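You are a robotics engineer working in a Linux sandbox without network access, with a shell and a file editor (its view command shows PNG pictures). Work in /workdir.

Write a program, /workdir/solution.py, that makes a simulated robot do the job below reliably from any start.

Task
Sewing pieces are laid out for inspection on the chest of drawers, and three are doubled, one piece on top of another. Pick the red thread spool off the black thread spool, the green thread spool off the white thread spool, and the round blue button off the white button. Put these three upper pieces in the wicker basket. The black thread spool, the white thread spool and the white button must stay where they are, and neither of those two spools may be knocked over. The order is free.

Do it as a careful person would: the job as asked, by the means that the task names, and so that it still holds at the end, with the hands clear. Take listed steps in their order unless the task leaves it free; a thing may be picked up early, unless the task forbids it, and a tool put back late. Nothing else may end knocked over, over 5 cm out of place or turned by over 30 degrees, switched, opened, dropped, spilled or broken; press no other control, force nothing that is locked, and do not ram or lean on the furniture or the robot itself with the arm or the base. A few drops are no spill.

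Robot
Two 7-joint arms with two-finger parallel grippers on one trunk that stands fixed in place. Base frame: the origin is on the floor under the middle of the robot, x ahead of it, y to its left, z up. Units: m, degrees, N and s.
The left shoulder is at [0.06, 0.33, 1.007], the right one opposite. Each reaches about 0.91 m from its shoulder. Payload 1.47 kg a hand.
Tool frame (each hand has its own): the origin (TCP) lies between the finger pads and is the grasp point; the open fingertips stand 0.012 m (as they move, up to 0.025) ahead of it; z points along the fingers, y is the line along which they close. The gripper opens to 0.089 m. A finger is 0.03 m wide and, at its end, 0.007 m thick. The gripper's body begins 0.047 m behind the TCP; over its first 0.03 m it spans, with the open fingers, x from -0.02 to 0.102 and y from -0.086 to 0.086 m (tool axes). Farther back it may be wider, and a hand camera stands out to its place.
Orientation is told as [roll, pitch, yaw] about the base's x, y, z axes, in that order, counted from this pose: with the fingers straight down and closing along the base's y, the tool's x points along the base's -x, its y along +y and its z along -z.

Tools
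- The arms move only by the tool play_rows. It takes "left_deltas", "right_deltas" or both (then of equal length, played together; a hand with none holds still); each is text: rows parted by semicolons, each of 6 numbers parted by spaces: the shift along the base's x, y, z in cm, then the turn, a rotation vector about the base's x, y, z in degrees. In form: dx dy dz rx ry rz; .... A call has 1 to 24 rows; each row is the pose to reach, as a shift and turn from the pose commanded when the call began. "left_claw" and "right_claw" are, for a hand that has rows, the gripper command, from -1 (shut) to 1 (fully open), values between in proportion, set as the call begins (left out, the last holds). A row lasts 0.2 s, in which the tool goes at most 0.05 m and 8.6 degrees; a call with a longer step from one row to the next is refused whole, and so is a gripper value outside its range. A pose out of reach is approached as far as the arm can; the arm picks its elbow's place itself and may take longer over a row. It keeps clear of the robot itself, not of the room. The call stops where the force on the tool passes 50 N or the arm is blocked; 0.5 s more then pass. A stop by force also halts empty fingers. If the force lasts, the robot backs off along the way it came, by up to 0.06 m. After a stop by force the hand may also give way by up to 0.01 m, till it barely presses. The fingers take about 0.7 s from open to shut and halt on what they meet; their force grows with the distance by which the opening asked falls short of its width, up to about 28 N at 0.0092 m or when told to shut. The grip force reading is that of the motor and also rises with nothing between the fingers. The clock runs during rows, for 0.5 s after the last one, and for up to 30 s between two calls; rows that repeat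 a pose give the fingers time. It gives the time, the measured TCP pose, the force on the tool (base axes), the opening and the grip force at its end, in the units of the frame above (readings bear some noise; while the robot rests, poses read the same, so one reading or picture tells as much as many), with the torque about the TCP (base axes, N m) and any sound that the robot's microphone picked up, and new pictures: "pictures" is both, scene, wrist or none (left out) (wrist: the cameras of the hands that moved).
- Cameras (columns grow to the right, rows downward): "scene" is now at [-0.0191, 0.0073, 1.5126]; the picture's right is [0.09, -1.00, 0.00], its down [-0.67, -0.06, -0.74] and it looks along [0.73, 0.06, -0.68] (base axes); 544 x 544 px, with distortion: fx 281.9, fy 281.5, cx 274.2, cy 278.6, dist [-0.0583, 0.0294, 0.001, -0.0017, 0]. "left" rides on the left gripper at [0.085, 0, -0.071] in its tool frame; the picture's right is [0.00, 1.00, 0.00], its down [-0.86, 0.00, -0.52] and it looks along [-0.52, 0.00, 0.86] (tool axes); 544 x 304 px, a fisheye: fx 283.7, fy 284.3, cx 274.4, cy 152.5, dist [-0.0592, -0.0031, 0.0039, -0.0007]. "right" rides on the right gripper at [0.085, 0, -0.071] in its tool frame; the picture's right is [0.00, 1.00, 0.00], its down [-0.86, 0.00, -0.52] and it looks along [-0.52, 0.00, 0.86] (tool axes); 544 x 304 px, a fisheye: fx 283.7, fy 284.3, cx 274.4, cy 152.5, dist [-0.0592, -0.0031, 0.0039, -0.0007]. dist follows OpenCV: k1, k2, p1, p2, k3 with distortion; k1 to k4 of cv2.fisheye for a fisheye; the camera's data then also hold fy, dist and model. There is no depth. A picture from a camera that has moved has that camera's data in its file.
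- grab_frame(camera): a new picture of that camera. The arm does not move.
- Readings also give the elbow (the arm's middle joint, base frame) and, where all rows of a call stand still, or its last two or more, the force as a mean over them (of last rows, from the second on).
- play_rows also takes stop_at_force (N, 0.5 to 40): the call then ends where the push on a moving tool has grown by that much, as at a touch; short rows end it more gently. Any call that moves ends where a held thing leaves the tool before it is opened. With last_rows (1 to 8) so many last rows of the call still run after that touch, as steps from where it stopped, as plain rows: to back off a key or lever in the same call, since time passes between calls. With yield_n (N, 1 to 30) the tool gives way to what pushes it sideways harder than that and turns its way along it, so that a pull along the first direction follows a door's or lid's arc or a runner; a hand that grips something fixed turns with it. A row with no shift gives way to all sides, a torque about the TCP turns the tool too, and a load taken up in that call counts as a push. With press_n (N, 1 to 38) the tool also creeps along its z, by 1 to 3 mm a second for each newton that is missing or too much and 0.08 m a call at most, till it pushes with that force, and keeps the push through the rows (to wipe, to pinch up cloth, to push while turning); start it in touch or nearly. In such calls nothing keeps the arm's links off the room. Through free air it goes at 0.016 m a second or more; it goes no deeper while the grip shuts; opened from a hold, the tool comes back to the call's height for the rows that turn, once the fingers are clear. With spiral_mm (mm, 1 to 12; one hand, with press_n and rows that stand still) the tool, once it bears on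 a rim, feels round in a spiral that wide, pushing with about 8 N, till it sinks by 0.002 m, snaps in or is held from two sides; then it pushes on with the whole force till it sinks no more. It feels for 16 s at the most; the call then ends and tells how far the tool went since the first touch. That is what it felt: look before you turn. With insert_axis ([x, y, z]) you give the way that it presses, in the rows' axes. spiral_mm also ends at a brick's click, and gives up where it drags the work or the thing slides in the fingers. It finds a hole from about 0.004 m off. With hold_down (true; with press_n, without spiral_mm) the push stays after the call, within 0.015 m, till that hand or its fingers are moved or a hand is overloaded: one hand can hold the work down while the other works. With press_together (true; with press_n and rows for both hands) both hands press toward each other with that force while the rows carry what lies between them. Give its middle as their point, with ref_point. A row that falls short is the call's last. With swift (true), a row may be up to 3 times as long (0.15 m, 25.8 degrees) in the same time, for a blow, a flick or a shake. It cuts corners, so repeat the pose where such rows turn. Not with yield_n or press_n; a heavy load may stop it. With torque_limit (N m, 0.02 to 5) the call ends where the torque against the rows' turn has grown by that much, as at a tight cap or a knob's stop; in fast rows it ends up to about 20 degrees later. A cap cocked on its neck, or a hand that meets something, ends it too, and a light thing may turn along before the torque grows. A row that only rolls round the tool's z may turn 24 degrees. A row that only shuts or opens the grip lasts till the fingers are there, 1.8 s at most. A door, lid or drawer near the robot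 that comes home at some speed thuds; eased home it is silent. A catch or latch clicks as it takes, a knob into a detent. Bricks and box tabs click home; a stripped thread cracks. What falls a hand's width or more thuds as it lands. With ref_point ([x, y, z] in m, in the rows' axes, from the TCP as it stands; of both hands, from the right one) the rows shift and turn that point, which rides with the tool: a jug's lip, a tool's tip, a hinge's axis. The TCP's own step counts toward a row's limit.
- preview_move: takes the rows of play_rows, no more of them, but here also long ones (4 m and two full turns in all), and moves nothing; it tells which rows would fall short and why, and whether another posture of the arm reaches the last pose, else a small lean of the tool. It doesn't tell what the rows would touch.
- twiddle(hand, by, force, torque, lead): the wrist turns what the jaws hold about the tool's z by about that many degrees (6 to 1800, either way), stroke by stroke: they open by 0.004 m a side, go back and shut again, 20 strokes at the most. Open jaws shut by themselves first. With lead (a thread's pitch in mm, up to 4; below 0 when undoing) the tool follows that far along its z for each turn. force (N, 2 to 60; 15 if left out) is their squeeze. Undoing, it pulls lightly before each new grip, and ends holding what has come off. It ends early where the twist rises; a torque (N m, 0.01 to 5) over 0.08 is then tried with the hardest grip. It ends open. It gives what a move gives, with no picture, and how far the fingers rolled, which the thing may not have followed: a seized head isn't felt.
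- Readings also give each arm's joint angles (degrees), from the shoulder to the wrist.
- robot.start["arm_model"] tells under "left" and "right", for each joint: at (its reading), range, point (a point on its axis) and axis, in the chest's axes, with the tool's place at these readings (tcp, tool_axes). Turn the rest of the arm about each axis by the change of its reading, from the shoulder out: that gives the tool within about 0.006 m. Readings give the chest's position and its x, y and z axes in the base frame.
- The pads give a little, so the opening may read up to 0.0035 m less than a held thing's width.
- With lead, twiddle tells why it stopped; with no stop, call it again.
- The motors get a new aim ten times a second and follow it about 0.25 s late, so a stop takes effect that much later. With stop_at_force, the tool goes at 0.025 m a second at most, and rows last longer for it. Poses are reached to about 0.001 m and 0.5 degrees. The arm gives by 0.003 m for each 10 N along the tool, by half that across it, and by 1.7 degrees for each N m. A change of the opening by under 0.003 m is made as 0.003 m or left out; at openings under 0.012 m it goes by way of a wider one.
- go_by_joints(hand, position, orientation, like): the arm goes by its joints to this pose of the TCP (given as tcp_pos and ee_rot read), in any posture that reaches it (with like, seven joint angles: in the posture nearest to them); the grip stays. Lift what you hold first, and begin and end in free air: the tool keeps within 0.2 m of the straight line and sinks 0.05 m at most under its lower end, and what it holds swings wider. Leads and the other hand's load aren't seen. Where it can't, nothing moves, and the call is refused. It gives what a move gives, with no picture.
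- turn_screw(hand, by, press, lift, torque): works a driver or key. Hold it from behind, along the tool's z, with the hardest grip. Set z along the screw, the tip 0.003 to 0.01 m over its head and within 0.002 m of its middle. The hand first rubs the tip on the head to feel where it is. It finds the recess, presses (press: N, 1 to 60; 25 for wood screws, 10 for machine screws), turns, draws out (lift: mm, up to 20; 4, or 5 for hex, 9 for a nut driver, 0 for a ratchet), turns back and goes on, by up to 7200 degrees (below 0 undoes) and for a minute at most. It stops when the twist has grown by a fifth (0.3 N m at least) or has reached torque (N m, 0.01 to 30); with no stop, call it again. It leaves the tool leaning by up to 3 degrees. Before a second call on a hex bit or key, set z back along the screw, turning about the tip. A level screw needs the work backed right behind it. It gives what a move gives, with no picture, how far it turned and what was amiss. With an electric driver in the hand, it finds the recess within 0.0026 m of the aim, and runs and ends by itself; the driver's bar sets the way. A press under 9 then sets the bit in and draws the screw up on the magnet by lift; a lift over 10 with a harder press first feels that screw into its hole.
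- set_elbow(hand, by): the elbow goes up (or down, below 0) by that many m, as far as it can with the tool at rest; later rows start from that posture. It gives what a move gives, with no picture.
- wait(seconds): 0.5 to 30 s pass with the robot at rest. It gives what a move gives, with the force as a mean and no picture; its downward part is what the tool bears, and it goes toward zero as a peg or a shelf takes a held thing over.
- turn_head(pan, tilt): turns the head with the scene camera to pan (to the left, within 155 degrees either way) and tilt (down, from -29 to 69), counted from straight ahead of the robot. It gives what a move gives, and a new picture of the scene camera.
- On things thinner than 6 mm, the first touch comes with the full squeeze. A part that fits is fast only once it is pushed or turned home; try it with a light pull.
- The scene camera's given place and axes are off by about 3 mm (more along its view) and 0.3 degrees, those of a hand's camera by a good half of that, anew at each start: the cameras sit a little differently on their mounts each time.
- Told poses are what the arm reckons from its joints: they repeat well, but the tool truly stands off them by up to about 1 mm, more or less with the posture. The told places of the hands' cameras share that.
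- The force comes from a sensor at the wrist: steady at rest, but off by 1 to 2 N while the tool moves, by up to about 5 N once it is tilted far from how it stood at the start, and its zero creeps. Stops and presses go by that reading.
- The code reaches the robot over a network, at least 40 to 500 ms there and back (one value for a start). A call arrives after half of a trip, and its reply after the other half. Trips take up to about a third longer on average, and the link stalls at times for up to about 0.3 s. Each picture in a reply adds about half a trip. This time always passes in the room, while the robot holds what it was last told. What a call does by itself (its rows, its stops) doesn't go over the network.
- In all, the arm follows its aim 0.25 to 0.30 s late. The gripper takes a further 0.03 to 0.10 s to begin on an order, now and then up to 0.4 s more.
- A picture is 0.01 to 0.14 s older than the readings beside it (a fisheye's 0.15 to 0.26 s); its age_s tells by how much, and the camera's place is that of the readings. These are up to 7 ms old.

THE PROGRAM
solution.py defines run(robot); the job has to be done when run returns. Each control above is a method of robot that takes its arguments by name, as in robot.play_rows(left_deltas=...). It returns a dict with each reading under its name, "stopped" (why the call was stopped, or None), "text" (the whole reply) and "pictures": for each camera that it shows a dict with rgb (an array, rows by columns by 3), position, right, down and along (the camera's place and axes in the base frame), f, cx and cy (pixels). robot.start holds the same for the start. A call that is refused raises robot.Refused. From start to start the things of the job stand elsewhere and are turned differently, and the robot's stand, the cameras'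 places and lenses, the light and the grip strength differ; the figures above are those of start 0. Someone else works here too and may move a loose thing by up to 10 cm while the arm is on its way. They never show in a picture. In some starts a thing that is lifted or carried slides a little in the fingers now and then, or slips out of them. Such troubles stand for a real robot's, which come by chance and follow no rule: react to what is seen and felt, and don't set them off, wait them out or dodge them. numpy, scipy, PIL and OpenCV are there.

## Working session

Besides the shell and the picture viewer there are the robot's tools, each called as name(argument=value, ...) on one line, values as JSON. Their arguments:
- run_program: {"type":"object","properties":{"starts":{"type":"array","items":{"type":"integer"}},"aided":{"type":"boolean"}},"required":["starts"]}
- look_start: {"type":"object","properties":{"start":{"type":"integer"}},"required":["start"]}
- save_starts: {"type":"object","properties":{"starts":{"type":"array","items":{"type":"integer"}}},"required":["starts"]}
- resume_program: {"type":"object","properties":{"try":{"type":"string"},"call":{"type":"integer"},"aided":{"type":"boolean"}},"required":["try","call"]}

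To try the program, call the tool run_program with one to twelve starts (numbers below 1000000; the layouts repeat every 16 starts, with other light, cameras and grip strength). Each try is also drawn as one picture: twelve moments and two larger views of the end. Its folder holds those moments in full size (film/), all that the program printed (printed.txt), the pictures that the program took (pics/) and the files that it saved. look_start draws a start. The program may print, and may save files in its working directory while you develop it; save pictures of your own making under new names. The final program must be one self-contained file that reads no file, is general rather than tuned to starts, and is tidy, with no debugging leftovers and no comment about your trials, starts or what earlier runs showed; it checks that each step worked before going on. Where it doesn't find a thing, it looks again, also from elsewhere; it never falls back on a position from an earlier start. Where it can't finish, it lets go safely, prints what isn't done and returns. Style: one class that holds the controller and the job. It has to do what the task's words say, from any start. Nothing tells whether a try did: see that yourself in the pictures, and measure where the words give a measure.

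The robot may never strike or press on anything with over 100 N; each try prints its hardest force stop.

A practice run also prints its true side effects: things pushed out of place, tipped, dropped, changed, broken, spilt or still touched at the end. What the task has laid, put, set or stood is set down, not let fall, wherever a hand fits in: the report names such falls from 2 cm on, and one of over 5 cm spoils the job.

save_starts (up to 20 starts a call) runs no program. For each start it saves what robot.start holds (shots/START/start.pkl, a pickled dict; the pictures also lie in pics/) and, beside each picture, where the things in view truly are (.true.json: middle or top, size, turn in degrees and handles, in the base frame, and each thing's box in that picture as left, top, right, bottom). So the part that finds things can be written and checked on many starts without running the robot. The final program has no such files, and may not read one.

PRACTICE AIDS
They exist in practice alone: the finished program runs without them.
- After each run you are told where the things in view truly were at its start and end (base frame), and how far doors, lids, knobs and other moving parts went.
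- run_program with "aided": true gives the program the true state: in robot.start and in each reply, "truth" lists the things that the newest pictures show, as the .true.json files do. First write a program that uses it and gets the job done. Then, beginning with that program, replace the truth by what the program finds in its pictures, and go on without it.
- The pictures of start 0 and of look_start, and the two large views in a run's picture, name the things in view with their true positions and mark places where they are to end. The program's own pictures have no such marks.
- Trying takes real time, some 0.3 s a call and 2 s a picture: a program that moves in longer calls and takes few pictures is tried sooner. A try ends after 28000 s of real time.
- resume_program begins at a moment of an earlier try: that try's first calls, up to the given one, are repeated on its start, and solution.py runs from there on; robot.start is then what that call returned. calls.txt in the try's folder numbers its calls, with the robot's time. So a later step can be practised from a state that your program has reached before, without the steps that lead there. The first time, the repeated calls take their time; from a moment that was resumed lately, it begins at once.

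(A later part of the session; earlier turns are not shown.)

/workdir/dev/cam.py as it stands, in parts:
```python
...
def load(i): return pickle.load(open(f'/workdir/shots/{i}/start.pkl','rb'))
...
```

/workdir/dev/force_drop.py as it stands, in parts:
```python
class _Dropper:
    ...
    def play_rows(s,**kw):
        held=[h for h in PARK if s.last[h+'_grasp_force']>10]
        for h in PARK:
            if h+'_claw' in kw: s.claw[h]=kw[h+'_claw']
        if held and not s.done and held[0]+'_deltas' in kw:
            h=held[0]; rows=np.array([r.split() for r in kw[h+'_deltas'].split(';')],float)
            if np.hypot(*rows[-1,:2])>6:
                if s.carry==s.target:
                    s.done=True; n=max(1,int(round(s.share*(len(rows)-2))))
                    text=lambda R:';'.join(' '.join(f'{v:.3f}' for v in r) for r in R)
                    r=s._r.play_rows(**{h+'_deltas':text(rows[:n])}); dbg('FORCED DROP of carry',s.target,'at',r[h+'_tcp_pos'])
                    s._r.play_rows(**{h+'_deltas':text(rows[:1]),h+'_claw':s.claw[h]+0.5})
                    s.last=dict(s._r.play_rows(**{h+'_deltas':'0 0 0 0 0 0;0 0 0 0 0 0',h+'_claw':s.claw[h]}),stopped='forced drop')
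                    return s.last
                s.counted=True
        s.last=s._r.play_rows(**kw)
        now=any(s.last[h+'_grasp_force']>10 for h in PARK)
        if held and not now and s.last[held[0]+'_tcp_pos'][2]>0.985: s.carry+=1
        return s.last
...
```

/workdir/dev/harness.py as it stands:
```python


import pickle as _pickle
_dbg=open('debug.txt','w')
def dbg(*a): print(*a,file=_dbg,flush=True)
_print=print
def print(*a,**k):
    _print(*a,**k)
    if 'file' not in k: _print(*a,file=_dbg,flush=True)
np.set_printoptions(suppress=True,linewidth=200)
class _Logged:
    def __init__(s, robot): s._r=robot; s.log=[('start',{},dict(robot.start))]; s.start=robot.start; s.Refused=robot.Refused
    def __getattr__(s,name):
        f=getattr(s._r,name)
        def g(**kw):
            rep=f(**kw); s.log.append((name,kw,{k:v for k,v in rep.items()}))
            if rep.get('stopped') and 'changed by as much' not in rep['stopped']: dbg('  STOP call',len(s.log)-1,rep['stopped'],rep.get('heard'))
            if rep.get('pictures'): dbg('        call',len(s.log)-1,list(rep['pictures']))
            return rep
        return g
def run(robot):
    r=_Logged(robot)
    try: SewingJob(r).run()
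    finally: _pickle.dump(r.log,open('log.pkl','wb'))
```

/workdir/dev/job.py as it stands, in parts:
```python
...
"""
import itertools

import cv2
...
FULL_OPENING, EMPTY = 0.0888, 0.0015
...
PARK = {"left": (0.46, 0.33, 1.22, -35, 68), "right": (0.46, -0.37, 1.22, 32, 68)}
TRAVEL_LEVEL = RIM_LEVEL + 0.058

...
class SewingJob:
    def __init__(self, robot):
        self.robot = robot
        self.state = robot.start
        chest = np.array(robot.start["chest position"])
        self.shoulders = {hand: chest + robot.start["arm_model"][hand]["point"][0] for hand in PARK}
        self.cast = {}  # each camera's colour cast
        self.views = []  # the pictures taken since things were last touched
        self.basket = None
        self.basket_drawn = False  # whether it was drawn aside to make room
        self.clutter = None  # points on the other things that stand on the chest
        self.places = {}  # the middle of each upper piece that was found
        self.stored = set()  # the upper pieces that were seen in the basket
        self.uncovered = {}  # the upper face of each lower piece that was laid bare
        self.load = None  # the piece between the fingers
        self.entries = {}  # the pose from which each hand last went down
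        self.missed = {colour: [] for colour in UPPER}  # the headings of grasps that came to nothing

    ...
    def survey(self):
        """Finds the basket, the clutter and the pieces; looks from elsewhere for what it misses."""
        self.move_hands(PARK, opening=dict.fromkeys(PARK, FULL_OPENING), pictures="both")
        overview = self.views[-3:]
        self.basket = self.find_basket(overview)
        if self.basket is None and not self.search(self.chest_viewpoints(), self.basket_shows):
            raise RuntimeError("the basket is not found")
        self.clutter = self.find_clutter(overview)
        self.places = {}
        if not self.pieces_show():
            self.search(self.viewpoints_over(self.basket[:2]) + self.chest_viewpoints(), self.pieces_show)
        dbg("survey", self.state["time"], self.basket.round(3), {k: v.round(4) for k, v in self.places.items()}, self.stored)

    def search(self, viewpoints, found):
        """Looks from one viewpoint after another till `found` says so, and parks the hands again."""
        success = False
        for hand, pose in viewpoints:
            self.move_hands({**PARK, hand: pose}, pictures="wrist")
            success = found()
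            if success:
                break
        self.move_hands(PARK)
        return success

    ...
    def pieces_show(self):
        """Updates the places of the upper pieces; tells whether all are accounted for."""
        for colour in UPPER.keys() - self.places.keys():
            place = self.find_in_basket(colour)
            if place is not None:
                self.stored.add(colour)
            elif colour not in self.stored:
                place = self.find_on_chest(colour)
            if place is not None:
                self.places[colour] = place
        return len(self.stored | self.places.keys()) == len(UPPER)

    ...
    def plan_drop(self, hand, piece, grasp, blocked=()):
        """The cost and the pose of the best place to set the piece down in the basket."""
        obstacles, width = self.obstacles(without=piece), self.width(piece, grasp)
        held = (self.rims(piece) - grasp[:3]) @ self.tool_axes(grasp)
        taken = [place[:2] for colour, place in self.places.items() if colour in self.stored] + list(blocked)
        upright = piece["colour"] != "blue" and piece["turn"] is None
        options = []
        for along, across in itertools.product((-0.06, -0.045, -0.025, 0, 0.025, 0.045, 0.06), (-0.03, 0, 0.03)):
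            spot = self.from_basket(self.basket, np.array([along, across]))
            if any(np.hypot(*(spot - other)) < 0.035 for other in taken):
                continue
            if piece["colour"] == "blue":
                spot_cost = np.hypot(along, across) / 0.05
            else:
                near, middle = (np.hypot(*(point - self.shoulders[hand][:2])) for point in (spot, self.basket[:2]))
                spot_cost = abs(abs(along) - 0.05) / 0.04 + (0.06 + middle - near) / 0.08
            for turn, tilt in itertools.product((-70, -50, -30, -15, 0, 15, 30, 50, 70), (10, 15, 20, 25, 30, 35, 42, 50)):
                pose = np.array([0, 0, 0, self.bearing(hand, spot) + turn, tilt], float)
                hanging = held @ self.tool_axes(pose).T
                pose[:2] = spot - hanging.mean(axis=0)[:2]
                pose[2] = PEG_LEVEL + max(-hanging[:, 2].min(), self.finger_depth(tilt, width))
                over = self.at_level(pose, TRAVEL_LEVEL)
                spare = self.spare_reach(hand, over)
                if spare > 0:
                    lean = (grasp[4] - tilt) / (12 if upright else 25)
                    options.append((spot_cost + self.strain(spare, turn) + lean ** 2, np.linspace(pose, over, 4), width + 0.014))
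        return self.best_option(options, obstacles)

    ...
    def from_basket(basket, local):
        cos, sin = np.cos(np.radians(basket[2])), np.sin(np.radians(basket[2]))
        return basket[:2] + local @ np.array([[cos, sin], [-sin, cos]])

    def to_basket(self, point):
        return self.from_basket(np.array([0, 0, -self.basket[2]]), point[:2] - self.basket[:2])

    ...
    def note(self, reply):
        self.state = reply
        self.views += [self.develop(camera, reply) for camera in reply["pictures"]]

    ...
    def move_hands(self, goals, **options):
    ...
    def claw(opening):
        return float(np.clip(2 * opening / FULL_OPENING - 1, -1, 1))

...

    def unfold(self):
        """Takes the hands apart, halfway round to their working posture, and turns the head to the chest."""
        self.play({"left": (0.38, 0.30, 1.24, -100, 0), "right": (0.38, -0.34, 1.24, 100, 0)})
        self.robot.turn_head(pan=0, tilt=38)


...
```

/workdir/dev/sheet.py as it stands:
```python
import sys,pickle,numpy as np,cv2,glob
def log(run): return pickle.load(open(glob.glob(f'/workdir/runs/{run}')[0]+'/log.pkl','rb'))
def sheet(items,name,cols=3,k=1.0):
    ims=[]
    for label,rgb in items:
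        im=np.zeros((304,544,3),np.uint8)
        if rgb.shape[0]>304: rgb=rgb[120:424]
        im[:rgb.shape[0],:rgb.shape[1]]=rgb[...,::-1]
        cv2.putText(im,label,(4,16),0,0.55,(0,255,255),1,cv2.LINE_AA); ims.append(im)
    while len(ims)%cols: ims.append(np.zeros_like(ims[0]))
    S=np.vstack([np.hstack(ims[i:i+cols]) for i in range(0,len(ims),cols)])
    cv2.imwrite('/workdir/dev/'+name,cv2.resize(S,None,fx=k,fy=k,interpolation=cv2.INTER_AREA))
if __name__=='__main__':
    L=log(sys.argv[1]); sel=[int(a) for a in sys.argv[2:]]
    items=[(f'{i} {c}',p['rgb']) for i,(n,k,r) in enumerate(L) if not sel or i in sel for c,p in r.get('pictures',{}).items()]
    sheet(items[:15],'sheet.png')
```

```bash
cd /workdir/dev; python3 -c "
from sheet import log
L=log('028_start53')
for i in (29,30,42,43,46,47,50,51):
    n,k,r=L[i]; print('-----',i,{a:(b if not isinstance(b,str) else b[:60]+'...'+b[-60:]) for a,b in k.items()}); print(r['left_joint angles'], r['left_elbow']); 
    if i in (43,47): print(r['text']); print(r['stopped'])
print(L[0][2]['arm_model']['left']['range'])
"
```

```text
----- 29 {'left_deltas': '1.568 -3.351 -1.015 1.636 1.944 -0.073;3.136 -6.702 -2.029 3...38 26.691 -0.930;20.382 -43.560 -13.190 19.238 26.691 -0.930', 'right_deltas': '-0.002 0.000 -0.002 -0.004 0.007 0.000;-0.003 0.000 -0.003 -...20 -0.053 0.085 0.000;-0.020 0.000 -0.020 -0.053 0.085 0.000', 'left_claw': 0.12612612612612617, 'pictures': 'wrist...wrist'}
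[69.1, 39.3, -52.8, 69.6, 41.4, 51.4, -19.6] [0.174, 0.1489, 1.213]
----- 30 {'stop_at_force': 4.0, 'left_deltas': '0.207 -0.151 -0.409 -0.204 0.138 -0.001;0.414 -0.302 -0.817 ... -0.258 0.063 -0.017;2.899 -2.115 -5.720 -0.258 0.063 -0.017', 'pictures': 'wrist...wrist'}
[63.3, 48.3, -49.0, 63.2, 46.5, 48.5, -20.5] [0.204, 0.132, 1.176]
----- 42 {'left_deltas': '1.556 -3.354 -1.015 1.296 2.182 -0.070;3.113 -6.708 -2.029 2...18 26.919 -0.881;20.232 -43.599 -13.190 18.918 26.919 -0.881', 'right_deltas': '0.003 0.001 -0.003 -0.004 0.007 0.000;0.006 0.002 -0.006 -0....040 -0.053 0.085 0.000;0.040 0.010 -0.040 -0.053 0.085 0.000', 'left_claw': 0.12612612612612617, 'pictures': 'wrist...wrist'}
[175.3, -51.5, -103.9, 67.6, -64.5, 61.8, 26.8] [0.3011, 0.2989, 1.1791]
----- 43 {'stop_at_force': 4.0, 'left_deltas': '0.206 -0.144 -0.404 0.062 -0.054 0.004;0.412 -0.288 -0.809 0...60 0.008 -0.129 0.059;2.887 -2.016 -5.660 0.008 -0.129 0.059', 'pictures': 'wrist...wrist'}
[175.6, -61.4, -92.6, 65.6, -79.1, 68.3, 29.1] [0.3221, 0.2979, 1.1449]
time: 119.3
left_tcp_pos: [0.6725, -0.1102, 1.0713]
left_ee_rot: [0.1, 34.9, 144.5]
left_contact_force: [-1.2, 2.2, 0.6]
left_torque: [-0.26, -0.09, -0.11]
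left_gripper_width: 0.0499
left_grasp_force: 0.1
left_joint angles: [175.6, -61.4, -92.6, 65.6, -79.1, 68.3, 29.1]
left_elbow: [0.3221, 0.2979, 1.1449]
left hand out of reach, approached as far as the arm can: row 5 (row 5: joint 1 at its end (1 is at the shoulder); short by 0.005 m and 0.0 degrees)
right_tcp_pos: [0.4606, -0.3703, 1.2197]
right_ee_rot: [0.0, 68.1, -148.0]
right_contact_force: [-0.6, -0.4, -0.5]
right_torque: [0.07, -0.09, 0.02]
right_gripper_width: 0.0887
right_grasp_force: 0.1
right_joint angles: [2.5, -46.6, -19.5, 139.7, 48.9, 44.2, -73.2]
right_elbow: [-0.118, -0.355, 1.2439]
left joints allow a turn about the tool's z of: [200.0, -140.0]
chest position: [-0.0, -0.0, 1.007]
chest axes: [[1.0, 0.0, 0.0], [0.0, 1.0, 0.0], [0.0, 0.0, 1.0]]
head pan, tilt: [0.1, 38.0]
None
----- 46 {'left_deltas': '1.620 -3.303 -1.020 1.541 2.009 -1.610;3.240 -6.607 -2.040 3... 23.159 -20.348;21.063 -42.945 -13.260 23.621 23.159 -20.348', 'right_deltas': '0.005 -0.002 0.003 -0.004 0.007 -0.008;0.009 -0.003 0.006 -0...0 -0.053 0.085 -0.100;0.060 -0.020 0.040 -0.053 0.085 -0.100', 'left_claw': 0.12612612612612617, 'pictures': 'wrist...wrist'}
[172.7, -64.9, -86.3, 62.4, -70.6, 69.4, 3.0] [0.328, 0.3119, 1.134]
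----- 47 {'stop_at_force': 4.0, 'left_deltas': '0.146 -0.204 -0.407 0.046 -0.068 -0.010;0.292 -0.408 -0.814 ... 0.046 -0.068 -0.134;2.042 -2.854 -5.700 0.046 -0.068 -0.134', 'pictures': 'wrist...wrist'}
[175.4, -66.4, -90.5, 60.5, -70.2, 66.0, 2.2] [0.3321, 0.2989, 1.1241]
time: 131.3
left_tcp_pos: [0.6816, -0.1124, 1.0581]
left_ee_rot: [0.1, 35.0, 124.3]
left_contact_force: [-0.4, 1.5, 0.4]
left_torque: [-0.17, -0.03, -0.05]
left_gripper_width: 0.0499
left_grasp_force: 0.0
left_joint angles: [175.4, -66.4, -90.5, 60.5, -70.2, 66.0, 2.2]
left_elbow: [0.3321, 0.2989, 1.1241]
left hand out of reach, approached as far as the arm can: row 8 (row 8: joint 1 at its end (1 is at the shoulder); short by 0.004 m and 0.0 degrees)
right_tcp_pos: [0.4607, -0.37, 1.2204]
right_ee_rot: [-0.6, 67.7, -148.6]
right_contact_force: [-0.4, -0.3, -0.2]
right_torque: [0.04, -0.04, 0.02]
right_gripper_width: 0.0887
right_grasp_force: 0.1
right_joint angles: [2.3, -46.4, -19.3, 139.3, 48.5, 44.6, -72.5]
right_elbow: [-0.1169, -0.354, 1.2451]
left joints allow a turn about the tool's z of: [170.0, -170.0]
chest position: [-0.0, -0.0, 1.007]
chest axes: [[1.0, 0.0, 0.0], [0.0, 1.0, 0.0], [0.0, 0.0, 1.0]]
head pan, tilt: [0.1, 38.0]
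None
----- 50 {'left_deltas': '1.523 -3.432 -1.016 1.187 2.281 1.465;3.045 -6.864 -2.032 2....32 30.258 18.509;19.794 -44.616 -13.210 14.032 30.258 18.509', 'right_deltas': '-0.001 0.000 0.000 0.393 0.227 0.001;-0.002 0.000 0.000 0.40...0.000 0.488 0.074 0.012;-0.010 0.000 0.000 0.488 0.074 0.012', 'left_claw': 0.12612612612612617, 'pictures': 'wrist...wrist'}
[56.5, 34.2, -25.9, 66.7, 2.3, 48.7, 21.7] [0.1919, 0.1729, 1.2229]
----- 51 {'stop_at_force': 4.0, 'left_deltas': '0.237 -0.074 -0.410 0.393 -0.115 0.028;0.474 -0.148 -0.820 0...40 0.394 -0.113 0.388;3.318 -1.037 -5.740 0.394 -0.113 0.388', 'pictures': 'wrist...wrist'}
[54.2, 43.7, -26.7, 61.1, 6.3, 45.8, 20.9] [0.2179, 0.152, 1.1859]
[[-175.0, 175.0], [-116.0, 118.0], [-175.0, 175.0], [-3.0, 181.0], [-175.0, 175.0], [-95.0, 178.0], [-175.0, 175.0]]
```

```bash
cd /workdir/dev; cat > joints.py <<'E'
import sys,glob,pickle,numpy as np
for d in sorted(glob.glob('/workdir/runs/'+sys.argv[1]+'_start*')):
    try: L=pickle.load(open(d+'/log.pkl','rb'))
    except Exception as e: continue
    J=np.array([r['left_joint angles'] for n,k,r in L if 'left_joint angles' in r])
    R=np.array([r['right_joint angles'] for n,k,r in L if 'right_joint angles' in r])
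    park=[r['left_joint angles'][:3] for n,k,r in L if 'left_tcp_pos' in r and np.linalg.norm(np.array(r['left_tcp_pos'])-[.46,.33,1.22])<0.005]
    print(d[14:],'L j1',J[3:,0].min(),J[3:,0].max(),'R j1',R[3:,0].min(),R[3:,0].max(),'reach' ,sum('out of reach' in r.get('text','') for n,k,r in L), [[round(a) for a in p] for p in park][:5])
E
python3 joints.py '02[0-8]' | cut -c1-200
```

```text
025_start32 L j1 1.7 133.2 R j1 13.1 13.5 reach 0 [[4, -48, -16], [2, -47, -15], [21, -53, -25], [35, -60, -34], [133, 46, -168]]
025_start34 L j1 -1.3 58.9 R j1 19.3 19.4 reach 0 [[9, -49, -18], [-1, -46, -12], [44, -66, -40], [49, -70, -43], [19, -52, -25]]
025_start39 L j1 -111.5 13.5 R j1 1.2 1.7 reach 0 [[13, -50, -21], [2, -47, -15], [-26, -44, 2], [-32, -44, 5], [-36, -45, 7]]
025_start40 L j1 2.1 75.6 R j1 1.1 1.7 reach 0 [[2, -47, -15], [2, -47, -15], [14, -50, -22], [33, -58, -33], [32, -59, -33]]
026_start0 L j1 -13.7 34.5 R j1 23.5 42.9 reach 0 [[11, -50, -20], [12, -50, -20], [9, -49, -18], [9, -49, -18], [6, -48, -17]]
026_start2 L j1 -113.5 23.9 R j1 -0.1 2.4 reach 0 [[8, -48, -18], [8, -49, -18], [5, -48, -16], [5, -48, -16], [2, -47, -15]]
026_start7 L j1 -110.4 17.1 R j1 -1.2 -0.7 reach 0 [[5, -48, -16], [6, -48, -16], [1, -47, -14], [-1, -47, -12], [-4, -46, -11]]
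027_start2 L j1 -116.9 -54.1 R j1 0.1 0.4 reach 0 [[-39, -45, 9], [-39, -44, 9], [-54, -47, 16]]
028_start48 L j1 -16.4 31.2 R j1 22.0 22.5 reach 0 [[-1, -46, -13], [-6, -45, -10], [-9, -45, -8], [-11, -45, -7], [31, -58, -32]]
028_start49 L j1 -1.6 70.5 R j1 10.3 10.8 reach 0 [[16, -51, -22], [-2, -46, -12], [46, -67, -41], [46, -68, -41], [41, -64, -39]]
028_start51 L j1 2.2 51.5 R j1 26.8 27.1 reach 0 [[2, -47, -15], [38, -62, -36], [31, -58, -32], [31, -58, -32], [39, -63, -38]]
028_start53 L j1 12.1 175.6 R j1 2.2 2.6 reach 2 [[14, -50, -22], [40, -63, -38], [54, -74, -45], [55, -75, -45], [82, -100, -41]]
028_start54 L j1 17.8 75.4 R j1 19.3 19.7 reach 0 [[18, -52, -24], [47, -68, -42], [47, -69, -42], [47, -68, -42], [54, -74, -45]]
028_start58 L j1 29.6 51.6 R j1 17.3 17.8 reach 0 [[30, -57, -31], [33, -59, -33], [31, -58, -32], [31, -58, -32], [41, -64, -39]]
```

```bash
cd /workdir/dev; python3 -c "
from sheet import log
L=log('028_start53')
for i,(n,k,r) in enumerate(L):
    if 'left_joint angles' in r: print(i, r['left_tcp_pos'], r['left_joint angles'], r['left_elbow'])
" | cut -c1-160 | sed -n '1,8p;14,16p;27,31p;40,52p'; python3 -c "
from sheet import log
L=log('028_start53')
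import pprint; pprint.pprint(L[0][2]['arm_model']['left'],width=200)"
```

```text
0 [0.2827, 0.1505, 1.3146] [52.4, -15.8, -8.8, 70.9, -2.9, 124.7, -137.8] [0.048, 0.358, 1.3031]
1 [0.3803, 0.2999, 1.2397] [30.1, -21.6, -16.3, 90.9, -6.4, 109.7, -87.2] [0.0149, 0.3729, 1.2981]
2 [0.3801, 0.3001, 1.2398] [30.1, -21.6, -16.4, 90.9, -6.4, 109.7, -87.3] [0.0149, 0.3729, 1.2981]
3 [0.4598, 0.3301, 1.2196] [14.0, -50.1, -21.6, 142.0, 42.0, 38.2, -66.3] [-0.1229, 0.3949, 1.2321]
4 [0.5655, -0.041, 1.0885] [19.7, 30.5, 27.4, 59.8, -14.5, 86.7, 6.8] [0.23, 0.2432, 1.2362]
5 [0.5721, -0.0458, 0.9874] [19.1, 34.0, 26.1, 70.2, -14.9, 76.8, 7.8] [0.2439, 0.2421, 1.2231]
6 [0.5723, -0.0457, 0.9751] [18.9, 34.2, 25.9, 72.0, -14.9, 74.9, 7.9] [0.245, 0.2421, 1.2232]
7 [0.5722, -0.0457, 0.9788] [18.9, 34.1, 25.9, 71.6, -14.9, 75.4, 7.9] [0.245, 0.2421, 1.2232]
13 [0.662, 0.1756, 0.996] [12.1, 22.1, 8.0, 86.5, -17.3, 63.8, 61.9] [0.2131, 0.2901, 1.2589]
14 [0.662, 0.1757, 0.9961] [12.1, 22.1, 8.0, 86.5, -17.3, 63.8, 61.9] [0.2131, 0.2901, 1.2589]
15 [0.6612, 0.1755, 1.0878] [12.9, 22.8, 8.1, 70.5, -15.3, 78.9, 58.1] [0.2158, 0.2868, 1.2569]
26 [0.7126, 0.1573, 1.0067] [37.5, 30.8, -23.2, 77.4, -9.7, 59.1, 57.8] [0.2249, 0.2299, 1.234]
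27 [0.7121, 0.1571, 1.0876] [35.7, 31.6, -22.7, 62.9, -8.4, 72.2, 54.2] [0.2297, 0.233, 1.231]
28 [0.4597, 0.3296, 1.2199] [53.7, -74.2, -44.6, 143.1, -32.2, 33.9, -11.7] [-0.0712, 0.5712, 1.123]
29 [0.6631, -0.1056, 1.0882] [69.1, 39.3, -52.8, 69.6, 41.4, 51.4, -19.6] [0.174, 0.1489, 1.213]
30 [0.6925, -0.1269, 1.0311] [63.3, 48.3, -49.0, 63.2, 46.5, 48.5, -20.5] [0.204, 0.132, 1.176]
39 [0.692, -0.127, 1.0307] [63.4, 48.6, -49.4, 62.8, 46.6, 49.1, -20.6] [0.2039, 0.131, 1.1752]
40 [0.6674, -0.1094, 1.088] [67.9, 40.4, -52.3, 67.9, 42.4, 51.7, -19.7] [0.1791, 0.1468, 1.2089]
41 [0.4603, 0.3298, 1.2199] [54.8, -75.1, -45.0, 143.0, -34.7, 34.5, -10.3] [-0.0679, 0.575, 1.1178]
42 [0.6633, -0.1063, 1.0876] [175.3, -51.5, -103.9, 67.6, -64.5, 61.8, 26.8] [0.3011, 0.2989, 1.1791]
43 [0.6725, -0.1102, 1.0713] [175.6, -61.4, -92.6, 65.6, -79.1, 68.3, 29.1] [0.3221, 0.2979, 1.1449]
44 [0.6619, -0.107, 1.0878] [173.8, -59.6, -91.2, 67.7, -78.1, 69.0, 29.4] [0.3178, 0.305, 1.1541]
45 [0.4598, 0.3305, 1.2206] [81.5, -99.7, -40.7, 138.6, -68.9, 61.7, 11.7] [0.0499, 0.6269, 0.997]
46 [0.6705, -0.0985, 1.088] [172.7, -64.9, -86.3, 62.4, -70.6, 69.4, 3.0] [0.328, 0.3119, 1.134]
47 [0.6816, -0.1124, 1.0581] [175.4, -66.4, -90.5, 60.5, -70.2, 66.0, 2.2] [0.3321, 0.2989, 1.1241]
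48 [0.6699, -0.0994, 1.0881] [172.6, -63.6, -88.3, 62.6, -68.3, 68.2, 2.6] [0.3261, 0.312, 1.1391]
49 [0.4605, 0.3302, 1.2201] [79.4, -98.1, -41.8, 139.1, -67.7, 59.0, 10.8] [0.0399, 0.6272, 1.005]
50 [0.6589, -0.1159, 1.0884] [56.5, 34.2, -25.9, 66.7, 2.3, 48.7, 21.7] [0.1919, 0.1729, 1.2229]
51 [0.6913, -0.1262, 1.0307] [54.2, 43.7, -26.7, 61.1, 6.3, 45.8, 20.9] [0.2179, 0.152, 1.1859]
{'at': [52.38, -15.8, -8.78, 70.94, -2.9, 124.73, -137.84],
 'axis': [[0.0, 0.0, -1.0], [0.7921, 0.6104, 0.0], [0.1661, -0.2156, -0.9622], [0.6932, 0.7195, -0.0415], [-0.6086, 0.5535, -0.5685], [0.6728, 0.7398, 0.0], [0.0011, -0.001, 1.0]],
 'point': [[0.06, 0.33, 0.0], [0.06, 0.33, 0.0], [0.0113, 0.3932, 0.2819], [0.0481, 0.3585, 0.2961], [0.2267, 0.2014, 0.5544], [0.2267, 0.2014, 0.5544], [0.2828, 0.1504, 0.4573]],
 'range': [[-175.0, 175.0], [-116.0, 118.0], [-175.0, 175.0], [-3.0, 181.0], [-175.0, 175.0], [-95.0, 178.0], [-175.0, 175.0]],
 'slides': [False, False, False, False, False, False, False],
 'tcp': [0.2826, 0.1506, 0.3075],
 'tool_axes': [[-1.0, 0.0022, 0.0011], [0.0022, 1.0, 0.001], [-0.0011, 0.001, -1.0]]}
```

```bash
cd /workdir/dev; cp job.py job_v4.py; cat > ../solution.py <<'E'
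import numpy as np
def run(robot):
    s=robot.start
    print(s['time'],s['left_tcp_pos'],s['left_ee_rot'],s['left_joint angles'],s['left_elbow'])
    r=robot.go_by_joints(hand='left',position=s['left_tcp_pos'],orientation=s['left_ee_rot'],like=[14.0,-50.1,-21.6,142.0,42.0,38.2,-66.3])
    print(r['text']); print(r['pictures'].keys())
E
grep -n "" ../runs/025_start32/calls.txt | tail -3; python3 -c "
from sheet import log
L=log('025_start32')
for i,(n,k,r) in enumerate(L):
    if 'left_joint angles' in r and i>30: print(i, r['time'], r['left_tcp_pos'], r['left_joint angles'], r['left_elbow'])
" | cut -c1-160 | tail -22
```

```text
50:50 132.6 s play_rows
51:51 134.7 s play_rows
52:52 137.9 s play_rows
31 83.8 [0.6022, -0.1106, 1.088] [34.6, 19.9, 6.6, 85.1, -9.6, 42.0, 12.7] [0.179, 0.241, 1.2651]
32 86.8 [0.6197, 0.1791, 1.0885] [20.4, 7.9, -4.1, 92.1, -3.8, 65.2, 17.2] [0.148, 0.3019, 1.29]
33 90.7 [0.6197, 0.1807, 1.0192] [20.0, 8.9, -4.1, 101.9, -4.0, 55.0, 18.2] [0.153, 0.3001, 1.2879]
34 93.4 [0.6202, 0.18, 1.0076] [20.2, 9.5, -4.0, 103.1, -4.7, 53.5, 18.7] [0.155, 0.2988, 1.287]
35 95.0 [0.6202, 0.18, 1.0076] [20.2, 9.5, -4.0, 103.1, -4.7, 53.5, 18.7] [0.155, 0.2988, 1.287]
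36 97.1 [0.6197, 0.181, 1.0883] [19.7, 8.3, -3.7, 91.3, -3.6, 66.1, 16.8] [0.1501, 0.301, 1.2889]
37 100.2 [0.4598, 0.3298, 1.2194] [34.6, -60.2, -34.3, 145.1, 9.7, 28.6, -42.6] [-0.115, 0.486, 1.1899]
38 105.1 [0.5845, -0.0162, 1.0882] [56.2, 36.3, -48.9, 57.8, 38.5, 93.1, -76.5] [0.2051, 0.1848, 1.2231]
39 110.4 [0.5887, -0.0189, 0.9876] [62.9, 42.2, -51.0, 66.9, 33.4, 84.1, -77.1] [0.1971, 0.1518, 1.202]
40 113.2 [0.588, -0.0187, 0.9751] [63.6, 42.1, -50.6, 69.3, 33.3, 82.0, -77.4] [0.1949, 0.1501, 1.2021]
41 114.2 [0.5881, -0.0191, 0.9753] [64.1, 41.5, -50.7, 70.4, 33.4, 80.9, -77.6] [0.1921, 0.151, 1.2041]
42 115.9 [0.5883, -0.0191, 0.976] [64.2, 41.5, -50.8, 70.4, 33.4, 80.9, -77.3] [0.192, 0.1508, 1.2052]
43 117.3 [0.5886, -0.0181, 0.9903] [62.6, 41.7, -50.3, 66.8, 32.8, 84.1, -76.5] [0.1968, 0.153, 1.203]
44 119.1 [0.5886, -0.0155, 1.0877] [54.4, 36.2, -46.3, 57.0, 37.1, 92.6, -76.2] [0.2091, 0.188, 1.222]
45 123.9 [0.667, 0.175, 1.0883] [64.6, 40.1, -76.4, 73.7, 35.8, 79.0, 11.4] [0.1909, 0.1731, 1.2229]
46 128.5 [0.6668, 0.1752, 1.0079] [69.3, 42.3, -75.2, 87.1, 39.2, 67.3, 8.7] [0.1811, 0.154, 1.2149]
47 131.0 [0.6669, 0.1746, 0.9967] [69.5, 42.9, -74.6, 88.2, 39.3, 65.9, 8.7] [0.1811, 0.1511, 1.212]
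48 132.6 [0.6669, 0.1746, 0.9967] [69.5, 42.9, -74.6, 88.2, 39.3, 65.9, 8.7] [0.1811, 0.1511, 1.212]
49 134.7 [0.666, 0.1757, 1.0881] [63.9, 39.1, -74.7, 73.5, 34.3, 79.0, 12.0] [0.1919, 0.1768, 1.2259]
50 137.9 [0.4602, 0.3304, 1.2201] [133.2, 45.8, -167.5, 138.0, 77.1, 73.6, -86.4] [-0.051, 0.1949, 1.2481]
```

resume_program(try="028_start53", call=47)

```text
start 53: the program ran to its end; ended at 127 s after 1 calls; force stops 0; side effects: none; picture: runs/029_start53/film.png
truly, at the start (base frame, m): button middle [0.57, -0.043, 0.955], turned 180.0 degrees; peg basket middle [0.689, 0.171, 0.99], turned 150.0 degrees; thread spool middle [0.69, -0.023, 1.014], turned 180.0 degrees; thread spool middle [0.69, -0.123, 1.014], turned 180.0 degrees; thread spool middle [0.69, -0.023, 0.971], turned 180.0 degrees; thread spool middle [0.69, -0.123, 0.971], turned 180.0 degrees; broken half button middle [0.592, -0.136, 0.952], turned -150.0 degrees
truly, at the end (base frame, m): button middle [0.664, 0.177, 0.97], turned -126.0 degrees; peg basket middle [0.689, 0.171, 0.99], turned 150.0 degrees; thread spool middle [0.704, 0.153, 0.989], turned -120.0 degrees; thread spool middle [0.689, -0.124, 1.014], turned 180.0 degrees; thread spool middle [0.69, -0.024, 0.971], turned -180.0 degrees; thread spool middle [0.69, -0.123, 0.971], turned 180.0 degrees; button middle [0.57, -0.043, 0.952], turned 180.0 degrees; lint roller middle [0.577, -0.379, 0.976], turned -80.0 degrees; roll of the lint roller middle [0.586, -0.432, 0.976], turned to -0.0 degrees (shut 0.0, open 360.0); clothes peg middle [0.667, 0.229, 0.963], turned 151.0 degrees; sprung jaw of the clothes peg middle [0.665, 0.238, 0.963], turned to -0.0 degrees (shut 0.0, open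 16.0); clothes peg middle [0.679, 0.242, 0.963], turned 149.0 degrees; sprung jaw of the clothes peg middle [0.678, 0.25, 0.963], turned to -0.0 degrees (shut 0.0, open 16.0); sprung jaw of the clothes peg middle [0.666, 0.209, 0.963], turned to -0.0 degrees (shut 0.0, open 16.0); clothes peg middle [0.664, 0.218, 0.963], turned -31.0 degrees; clothes peg middle [0.656, 0.203, 0.963], turned -27.0 degrees
truly, parts that move: roll of the lint roller turns from 0 (shut) to 360 (open) degrees: -0 at the start, -0 to -0 on the way, -0 at the end; sprung jaw of the clothes peg turns from 0 (shut) to 16 (open) degrees: -0 at the start, -0 to -0 on the way, -0 at the end; sprung jaw of the clothes peg turns from 0 (shut) to 16 (open) degrees: -0 at the start, -0 to -0 on the way, -0 at the end; sprung jaw of the clothes peg turns from 0 (shut) to 16 (open) degrees: -0 at the start, -0 to -0 on the way, -0 at the end; sprung jaw of the clothes peg turns from 0 (shut) to 16 (open) degrees: -0 at the start, -0 to -0 on the way, -0 at the end; sprung jaw of the clothes peg turns from 0 (shut) to 16 (open) degrees: -0 at the start, -0 to -0 on the way, -0 at the end; sprung jaw of the clothes peg turns from 0 (shut) to 16 (open) degrees: -0 at the start, -0 to -0 on the way, -0 at the end; sprung jaw of the clothes peg turns from 0 (shut) to 16 (open) degrees: -0 at the start, -0 to -0 on the way, -0 at the end
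124.1 [0.4598, 0.3304, 1.2205] [0.2, 67.9, 145.2] [81.5, -99.7, -40.7, 138.6, -68.9, 61.7, 11.7] [0.0501, 0.6271, 0.997]
time: 127.2
left_tcp_pos: [0.4599, 0.3305, 1.2202]
left_ee_rot: [0.5, 67.9, 145.6]
left_contact_force: [-2.3, 4.6, 1.4]
left_torque: [-0.17, 0.07, -0.37]
left_gripper_width: 0.0887
left_grasp_force: 0.1
left_joint angles: [14.0, -50.3, -21.4, 142.1, 41.3, 37.7, -65.4]
left_elbow: [-0.1243, 0.396, 1.232]
right_tcp_pos: [0.4594, -0.3697, 1.2197]
right_ee_rot: [0.0, 68.1, -148.0]
right_contact_force: [-0.2, -0.4, -0.4]
right_torque: [0.06, -0.06, 0.05]
right_gripper_width: 0.0887
right_grasp_force: 0.0
right_joint angles: [2.4, -46.9, -19.4, 139.9, 48.8, 44.2, -73.1]
right_elbow: [-0.1188, -0.3551, 1.2432]
chest position: [0.0001, -0.0, 1.007]
chest axes: [[1.0, 0.0, 0.0], [0.0, 1.0, 0.0], [0.0, 0.0, 1.0]]
head pan, tilt: [0.1, 38.0]
dict_keys([])
```

resume_program(try="025_start32", call=52)

```text
start 32: the program ran to its end; ended at 144 s after 1 calls; force stops 0; side effects: none; picture: runs/030_start32/film.png
truly, at the start (base frame, m): button middle [0.537, -0.15, 0.955], turned 180.0 degrees; peg basket middle [0.641, 0.134, 0.99], turned -94.0 degrees; thread spool middle [0.657, -0.13, 1.014], turned 180.0 degrees; thread spool middle [0.657, -0.23, 1.014], turned 180.0 degrees; thread spool middle [0.657, -0.13, 0.971], turned 180.0 degrees; thread spool middle [0.657, -0.23, 0.971], turned 180.0 degrees; clothes peg middle [0.626, 0.09, 0.963], turned 89.0 degrees; sprung jaw of the clothes peg middle [0.631, 0.169, 0.963], turned to -0.0 degrees (shut 0.0, open 16.0); sprung jaw of the clothes peg middle [0.633, 0.096, 0.963], turned to -0.0 degrees (shut 0.0, open 16.0); clothes peg middle [0.638, 0.174, 0.963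], turned -94.0 degrees; clothes peg middle [0.644, 0.091, 0.963], turned 85.0 degrees; sprung jaw of the clothes peg middle [0.651, 0.096, 0.963], turned to -0.0 degrees (shut 0.0, open 16.0); clothes peg middle [0.649, 0.174, 0.963], turned 87.0 degrees; sprung jaw of the clothes peg middle [0.656, 0.179, 0.963], turned to -0.0 degrees (shut 0.0, open 16.0); clothes peg middle [0.661, 0.088, 0.963], turned 89.0 degrees; sprung jaw of the clothes peg middle [0.668, 0.094, 0.963], turned to -0.0 degrees (shut 0.0, open 16.0)
truly, at the end (base frame, m): button middle [0.671, 0.175, 0.97], turned -113.0 degrees; peg basket middle [0.641, 0.134, 0.99], turned -94.0 degrees; thread spool middle [0.634, 0.108, 0.989], turned -148.0 degrees; thread spool middle [0.606, 0.178, 0.989], turned -138.0 degrees; thread spool middle [0.657, -0.131, 0.971], turned -180.0 degrees; thread spool middle [0.657, -0.23, 0.971], turned 180.0 degrees; button middle [0.537, -0.15, 0.952], turned 180.0 degrees; lint roller middle [0.577, -0.429, 0.976], turned -80.0 degrees; roll of the lint roller middle [0.586, -0.482, 0.976], turned to -0.0 degrees (shut 0.0, open 360.0); broken half button middle [0.559, -0.243, 0.952], turned -150.0 degrees; sprung jaw of the clothes peg middle [0.588, 0.19, 0.963], turned to -0.0 degrees (shut 0.0, open 16.0); clothes peg middle [0.598, 0.182, 0.963], turned 89.0 degrees; sprung jaw of the clothes peg middle [0.605, 0.187, 0.963], turned to -0.0 degrees (shut 0.0, open 16.0); button middle [0.657, -0.322, 0.952], turned -80.0 degrees; button middle [0.662, -0.352, 0.952], turned -130.0 degrees; sprung jaw of the clothes peg middle [0.614, 0.171, 0.963], turned to -0.0 degrees (shut 0.0, open 16.0)
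truly, parts that move: sprung jaw of the clothes peg turns from 0 (shut) to 16 (open) degrees: -0 at the start, -0 to -0 on the way, -0 at the end; sprung jaw of the clothes peg turns from 0 (shut) to 16 (open) degrees: -0 at the start, -0 to -0 on the way, -0 at the end; sprung jaw of the clothes peg turns from 0 (shut) to 16 (open) degrees: -0 at the start, -0 to -0 on the way, -0 at the end; sprung jaw of the clothes peg turns from 0 (shut) to 16 (open) degrees: -0 at the start, -0 to -0 on the way, -0 at the end; sprung jaw of the clothes peg turns from 0 (shut) to 16 (open) degrees: -0 at the start, -0 to -0 on the way, -0 at the end; roll of the lint roller turns from 0 (shut) to 360 (open) degrees: -0 at the start, -0 to -0 on the way, -0 at the end; sprung jaw of the clothes peg turns from 0 (shut) to 16 (open) degrees: -0 at the start, -0 to -0 on the way, -0 at the end; top chest drawer slides from 0 (shut) to 343 (open) mm: 0 at the start, 0 to 0 on the way, 0 at the end
137.9 [0.46, 0.3303, 1.22] [0.4, 68.2, 145.3] [133.2, 45.8, -167.5, 138.0, 77.1, 73.6, -86.4] [-0.051, 0.1948, 1.248]
time: 143.7
left_tcp_pos: [0.4596, 0.3302, 1.2205]
left_ee_rot: [0.9, 68.0, 145.7]
left_contact_force: [-0.3, -0.3, 0.4]
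left_torque: [0.03, 0.03, -0.01]
left_gripper_width: 0.0887
left_grasp_force: 0.1
left_joint angles: [14.3, -50.4, -21.8, 142.0, 41.4, 37.9, -65.6]
left_elbow: [-0.124, 0.3971, 1.231]
right_tcp_pos: [0.46, -0.3702, 1.2199]
right_ee_rot: [-0.3, 68.1, -148.3]
right_contact_force: [0.2, 0.3, -0.7]
right_torque: [0.02, -0.08, -0.01]
right_gripper_width: 0.0887
right_grasp_force: 0.0
right_joint angles: [13.5, -50.5, -25.8, 141.0, 38.3, 38.3, -65.7]
right_elbow: [-0.125, -0.3981, 1.2301]
chest position: [-0.0001, -0.0001, 1.007]
chest axes: [[1.0, 0.0001, 0.0], [-0.0001, 1.0, 0.0], [0.0, 0.0, 1.0]]
head pan, tilt: [0.0, 38.1]
dict_keys([])
```

View /workdir/runs/030_start32/film.png

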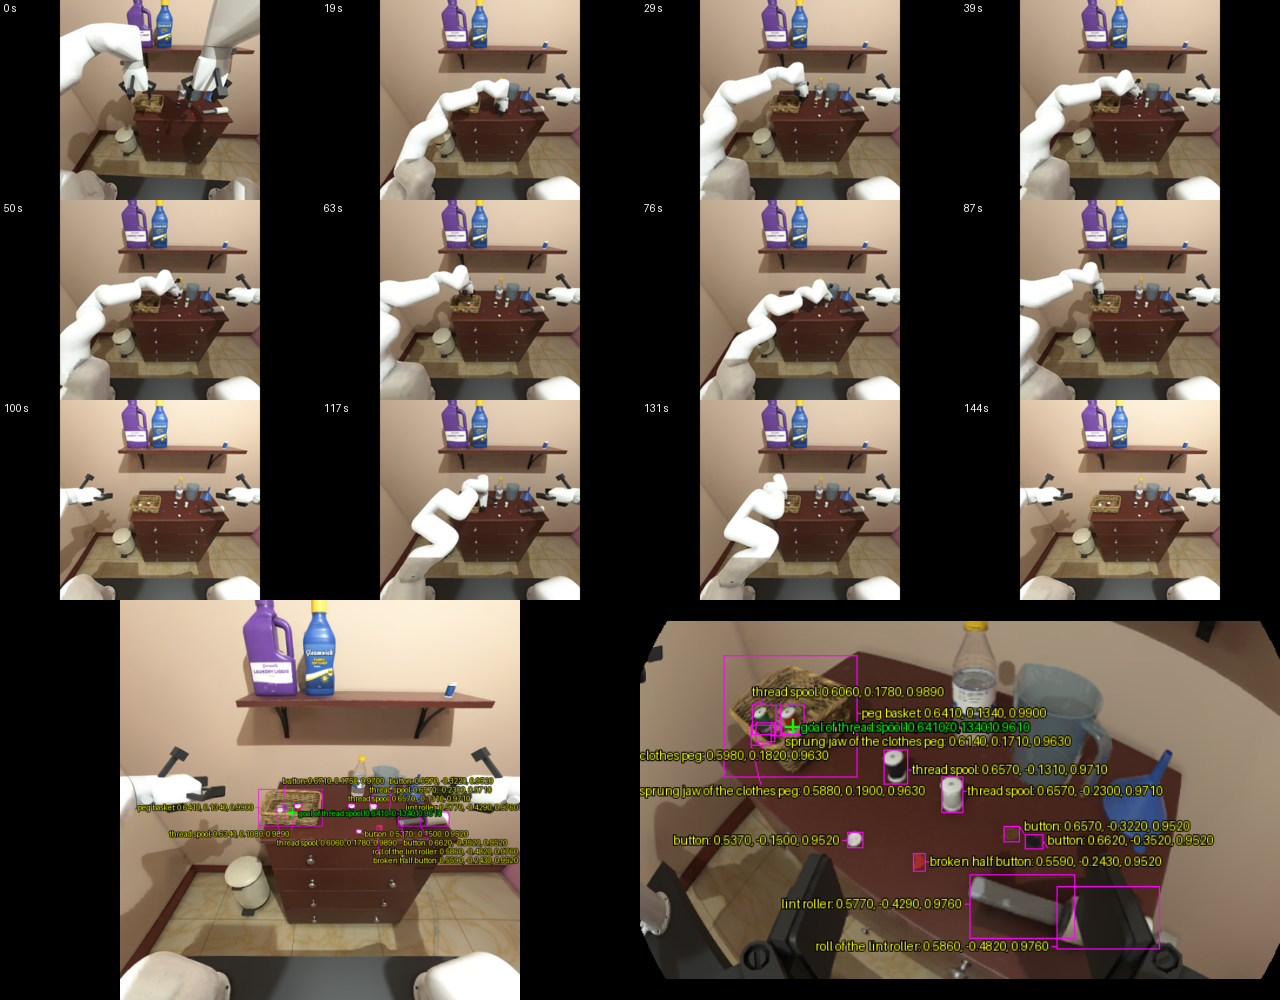

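```bash
cd /workdir/dev; python3 - <<'E'
s=open('job.py').read()
def rep(a,b,n=1):
    global s
    assert s.count(a)==n,(a,s.count(a)); s=s.replace(a,b)
rep("import itertools\n","import contextlib\nimport itertools\n")
rep('''TRAVEL_LEVEL = RIM''','''PARK_JOINTS = [14, -50, -22, 142, 42, 38, -66]
TRAVEL_LEVEL = RIM''')
rep('''        self.stored = set()  # the upper pieces that were seen in the basket''','''        self.stored = {}  # where in the basket each upper piece was last seen, in the basket's frame''')
rep('''        self.move_hands(PARK, opening=dict.fromkeys(PARK, FULL_OPENING), pictures="both")
''','''        self.park()
        self.move_hands(PARK, pictures="both")
''')
rep('''        self.move_hands(PARK)
        return success''','''        self.park()
        return success''')
rep('''                self.stored.add(colour)''','''                self.stored[colour] = self.to_basket(place)''')
rep('''len(self.stored | self.places.keys())''','''len(self.stored.keys() | self.places.keys())''')
rep('''        taken = [place[:2] for colour, place in self.places.items() if colour in self.stored] + list(blocked)''',
'''        taken = [self.from_basket(self.basket, local) for local in self.stored.values()] + list(blocked)''')
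rep('''    def unfold(self):''','''    def park(self):
        """Takes the open hands beside the chest; an elbow that has wandered is brought back, away from the joints' ends."""
        self.move_hands(PARK, opening=dict.fromkeys(PARK, FULL_OPENING))
        for hand in PARK:
            if abs(self.state[hand + "_joint angles"][0] - PARK_JOINTS[0]) > 18:
                with contextlib.suppress(self.robot.Refused):
                    self.note(self.robot.go_by_joints(hand=hand, position=self.state[hand + "_tcp_pos"],
                                                      orientation=self.state[hand + "_ee_rot"], like=PARK_JOINTS))

    def unfold(self):''')
rep('''self.places.items()}, self.stored)''','''self.places.items()}, list(self.stored))''')
open('job.py','w').write(s)
f=open('force_drop.py').read()
f=f.replace("s.claw[h]+0.5})","SewingJob.claw(r[h+'_gripper_width']+0.012)})")
open('force_drop.py','w').write(f)
E
grep -n "stored" job.py; (cat job.py harness.py force_drop.py; echo "TARGETS,SEED,SHARE=[1,2,2],1,0.6") > ../solution.py
```

```text
51:        self.stored = {}  # where in the basket each upper piece was last seen, in the basket's frame
67:                           if colour in self.places and colour not in self.stored and attempts[colour] < ATTEMPTS]
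80:        faults = [f"the {UPPER[colour]} is not seen in the basket" for colour in UPPER if colour not in self.stored]
97:        dbg("survey", self.state["time"], self.basket.round(3), {k: v.round(4) for k, v in self.places.items()}, list(self.stored))
132:                self.stored[colour] = self.to_basket(place)
133:            elif colour not in self.stored:
137:        return len(self.stored.keys() | self.places.keys()) == len(UPPER)
389:        taken = [self.from_basket(self.basket, local) for local in self.stored.values()] + list(blocked)
```

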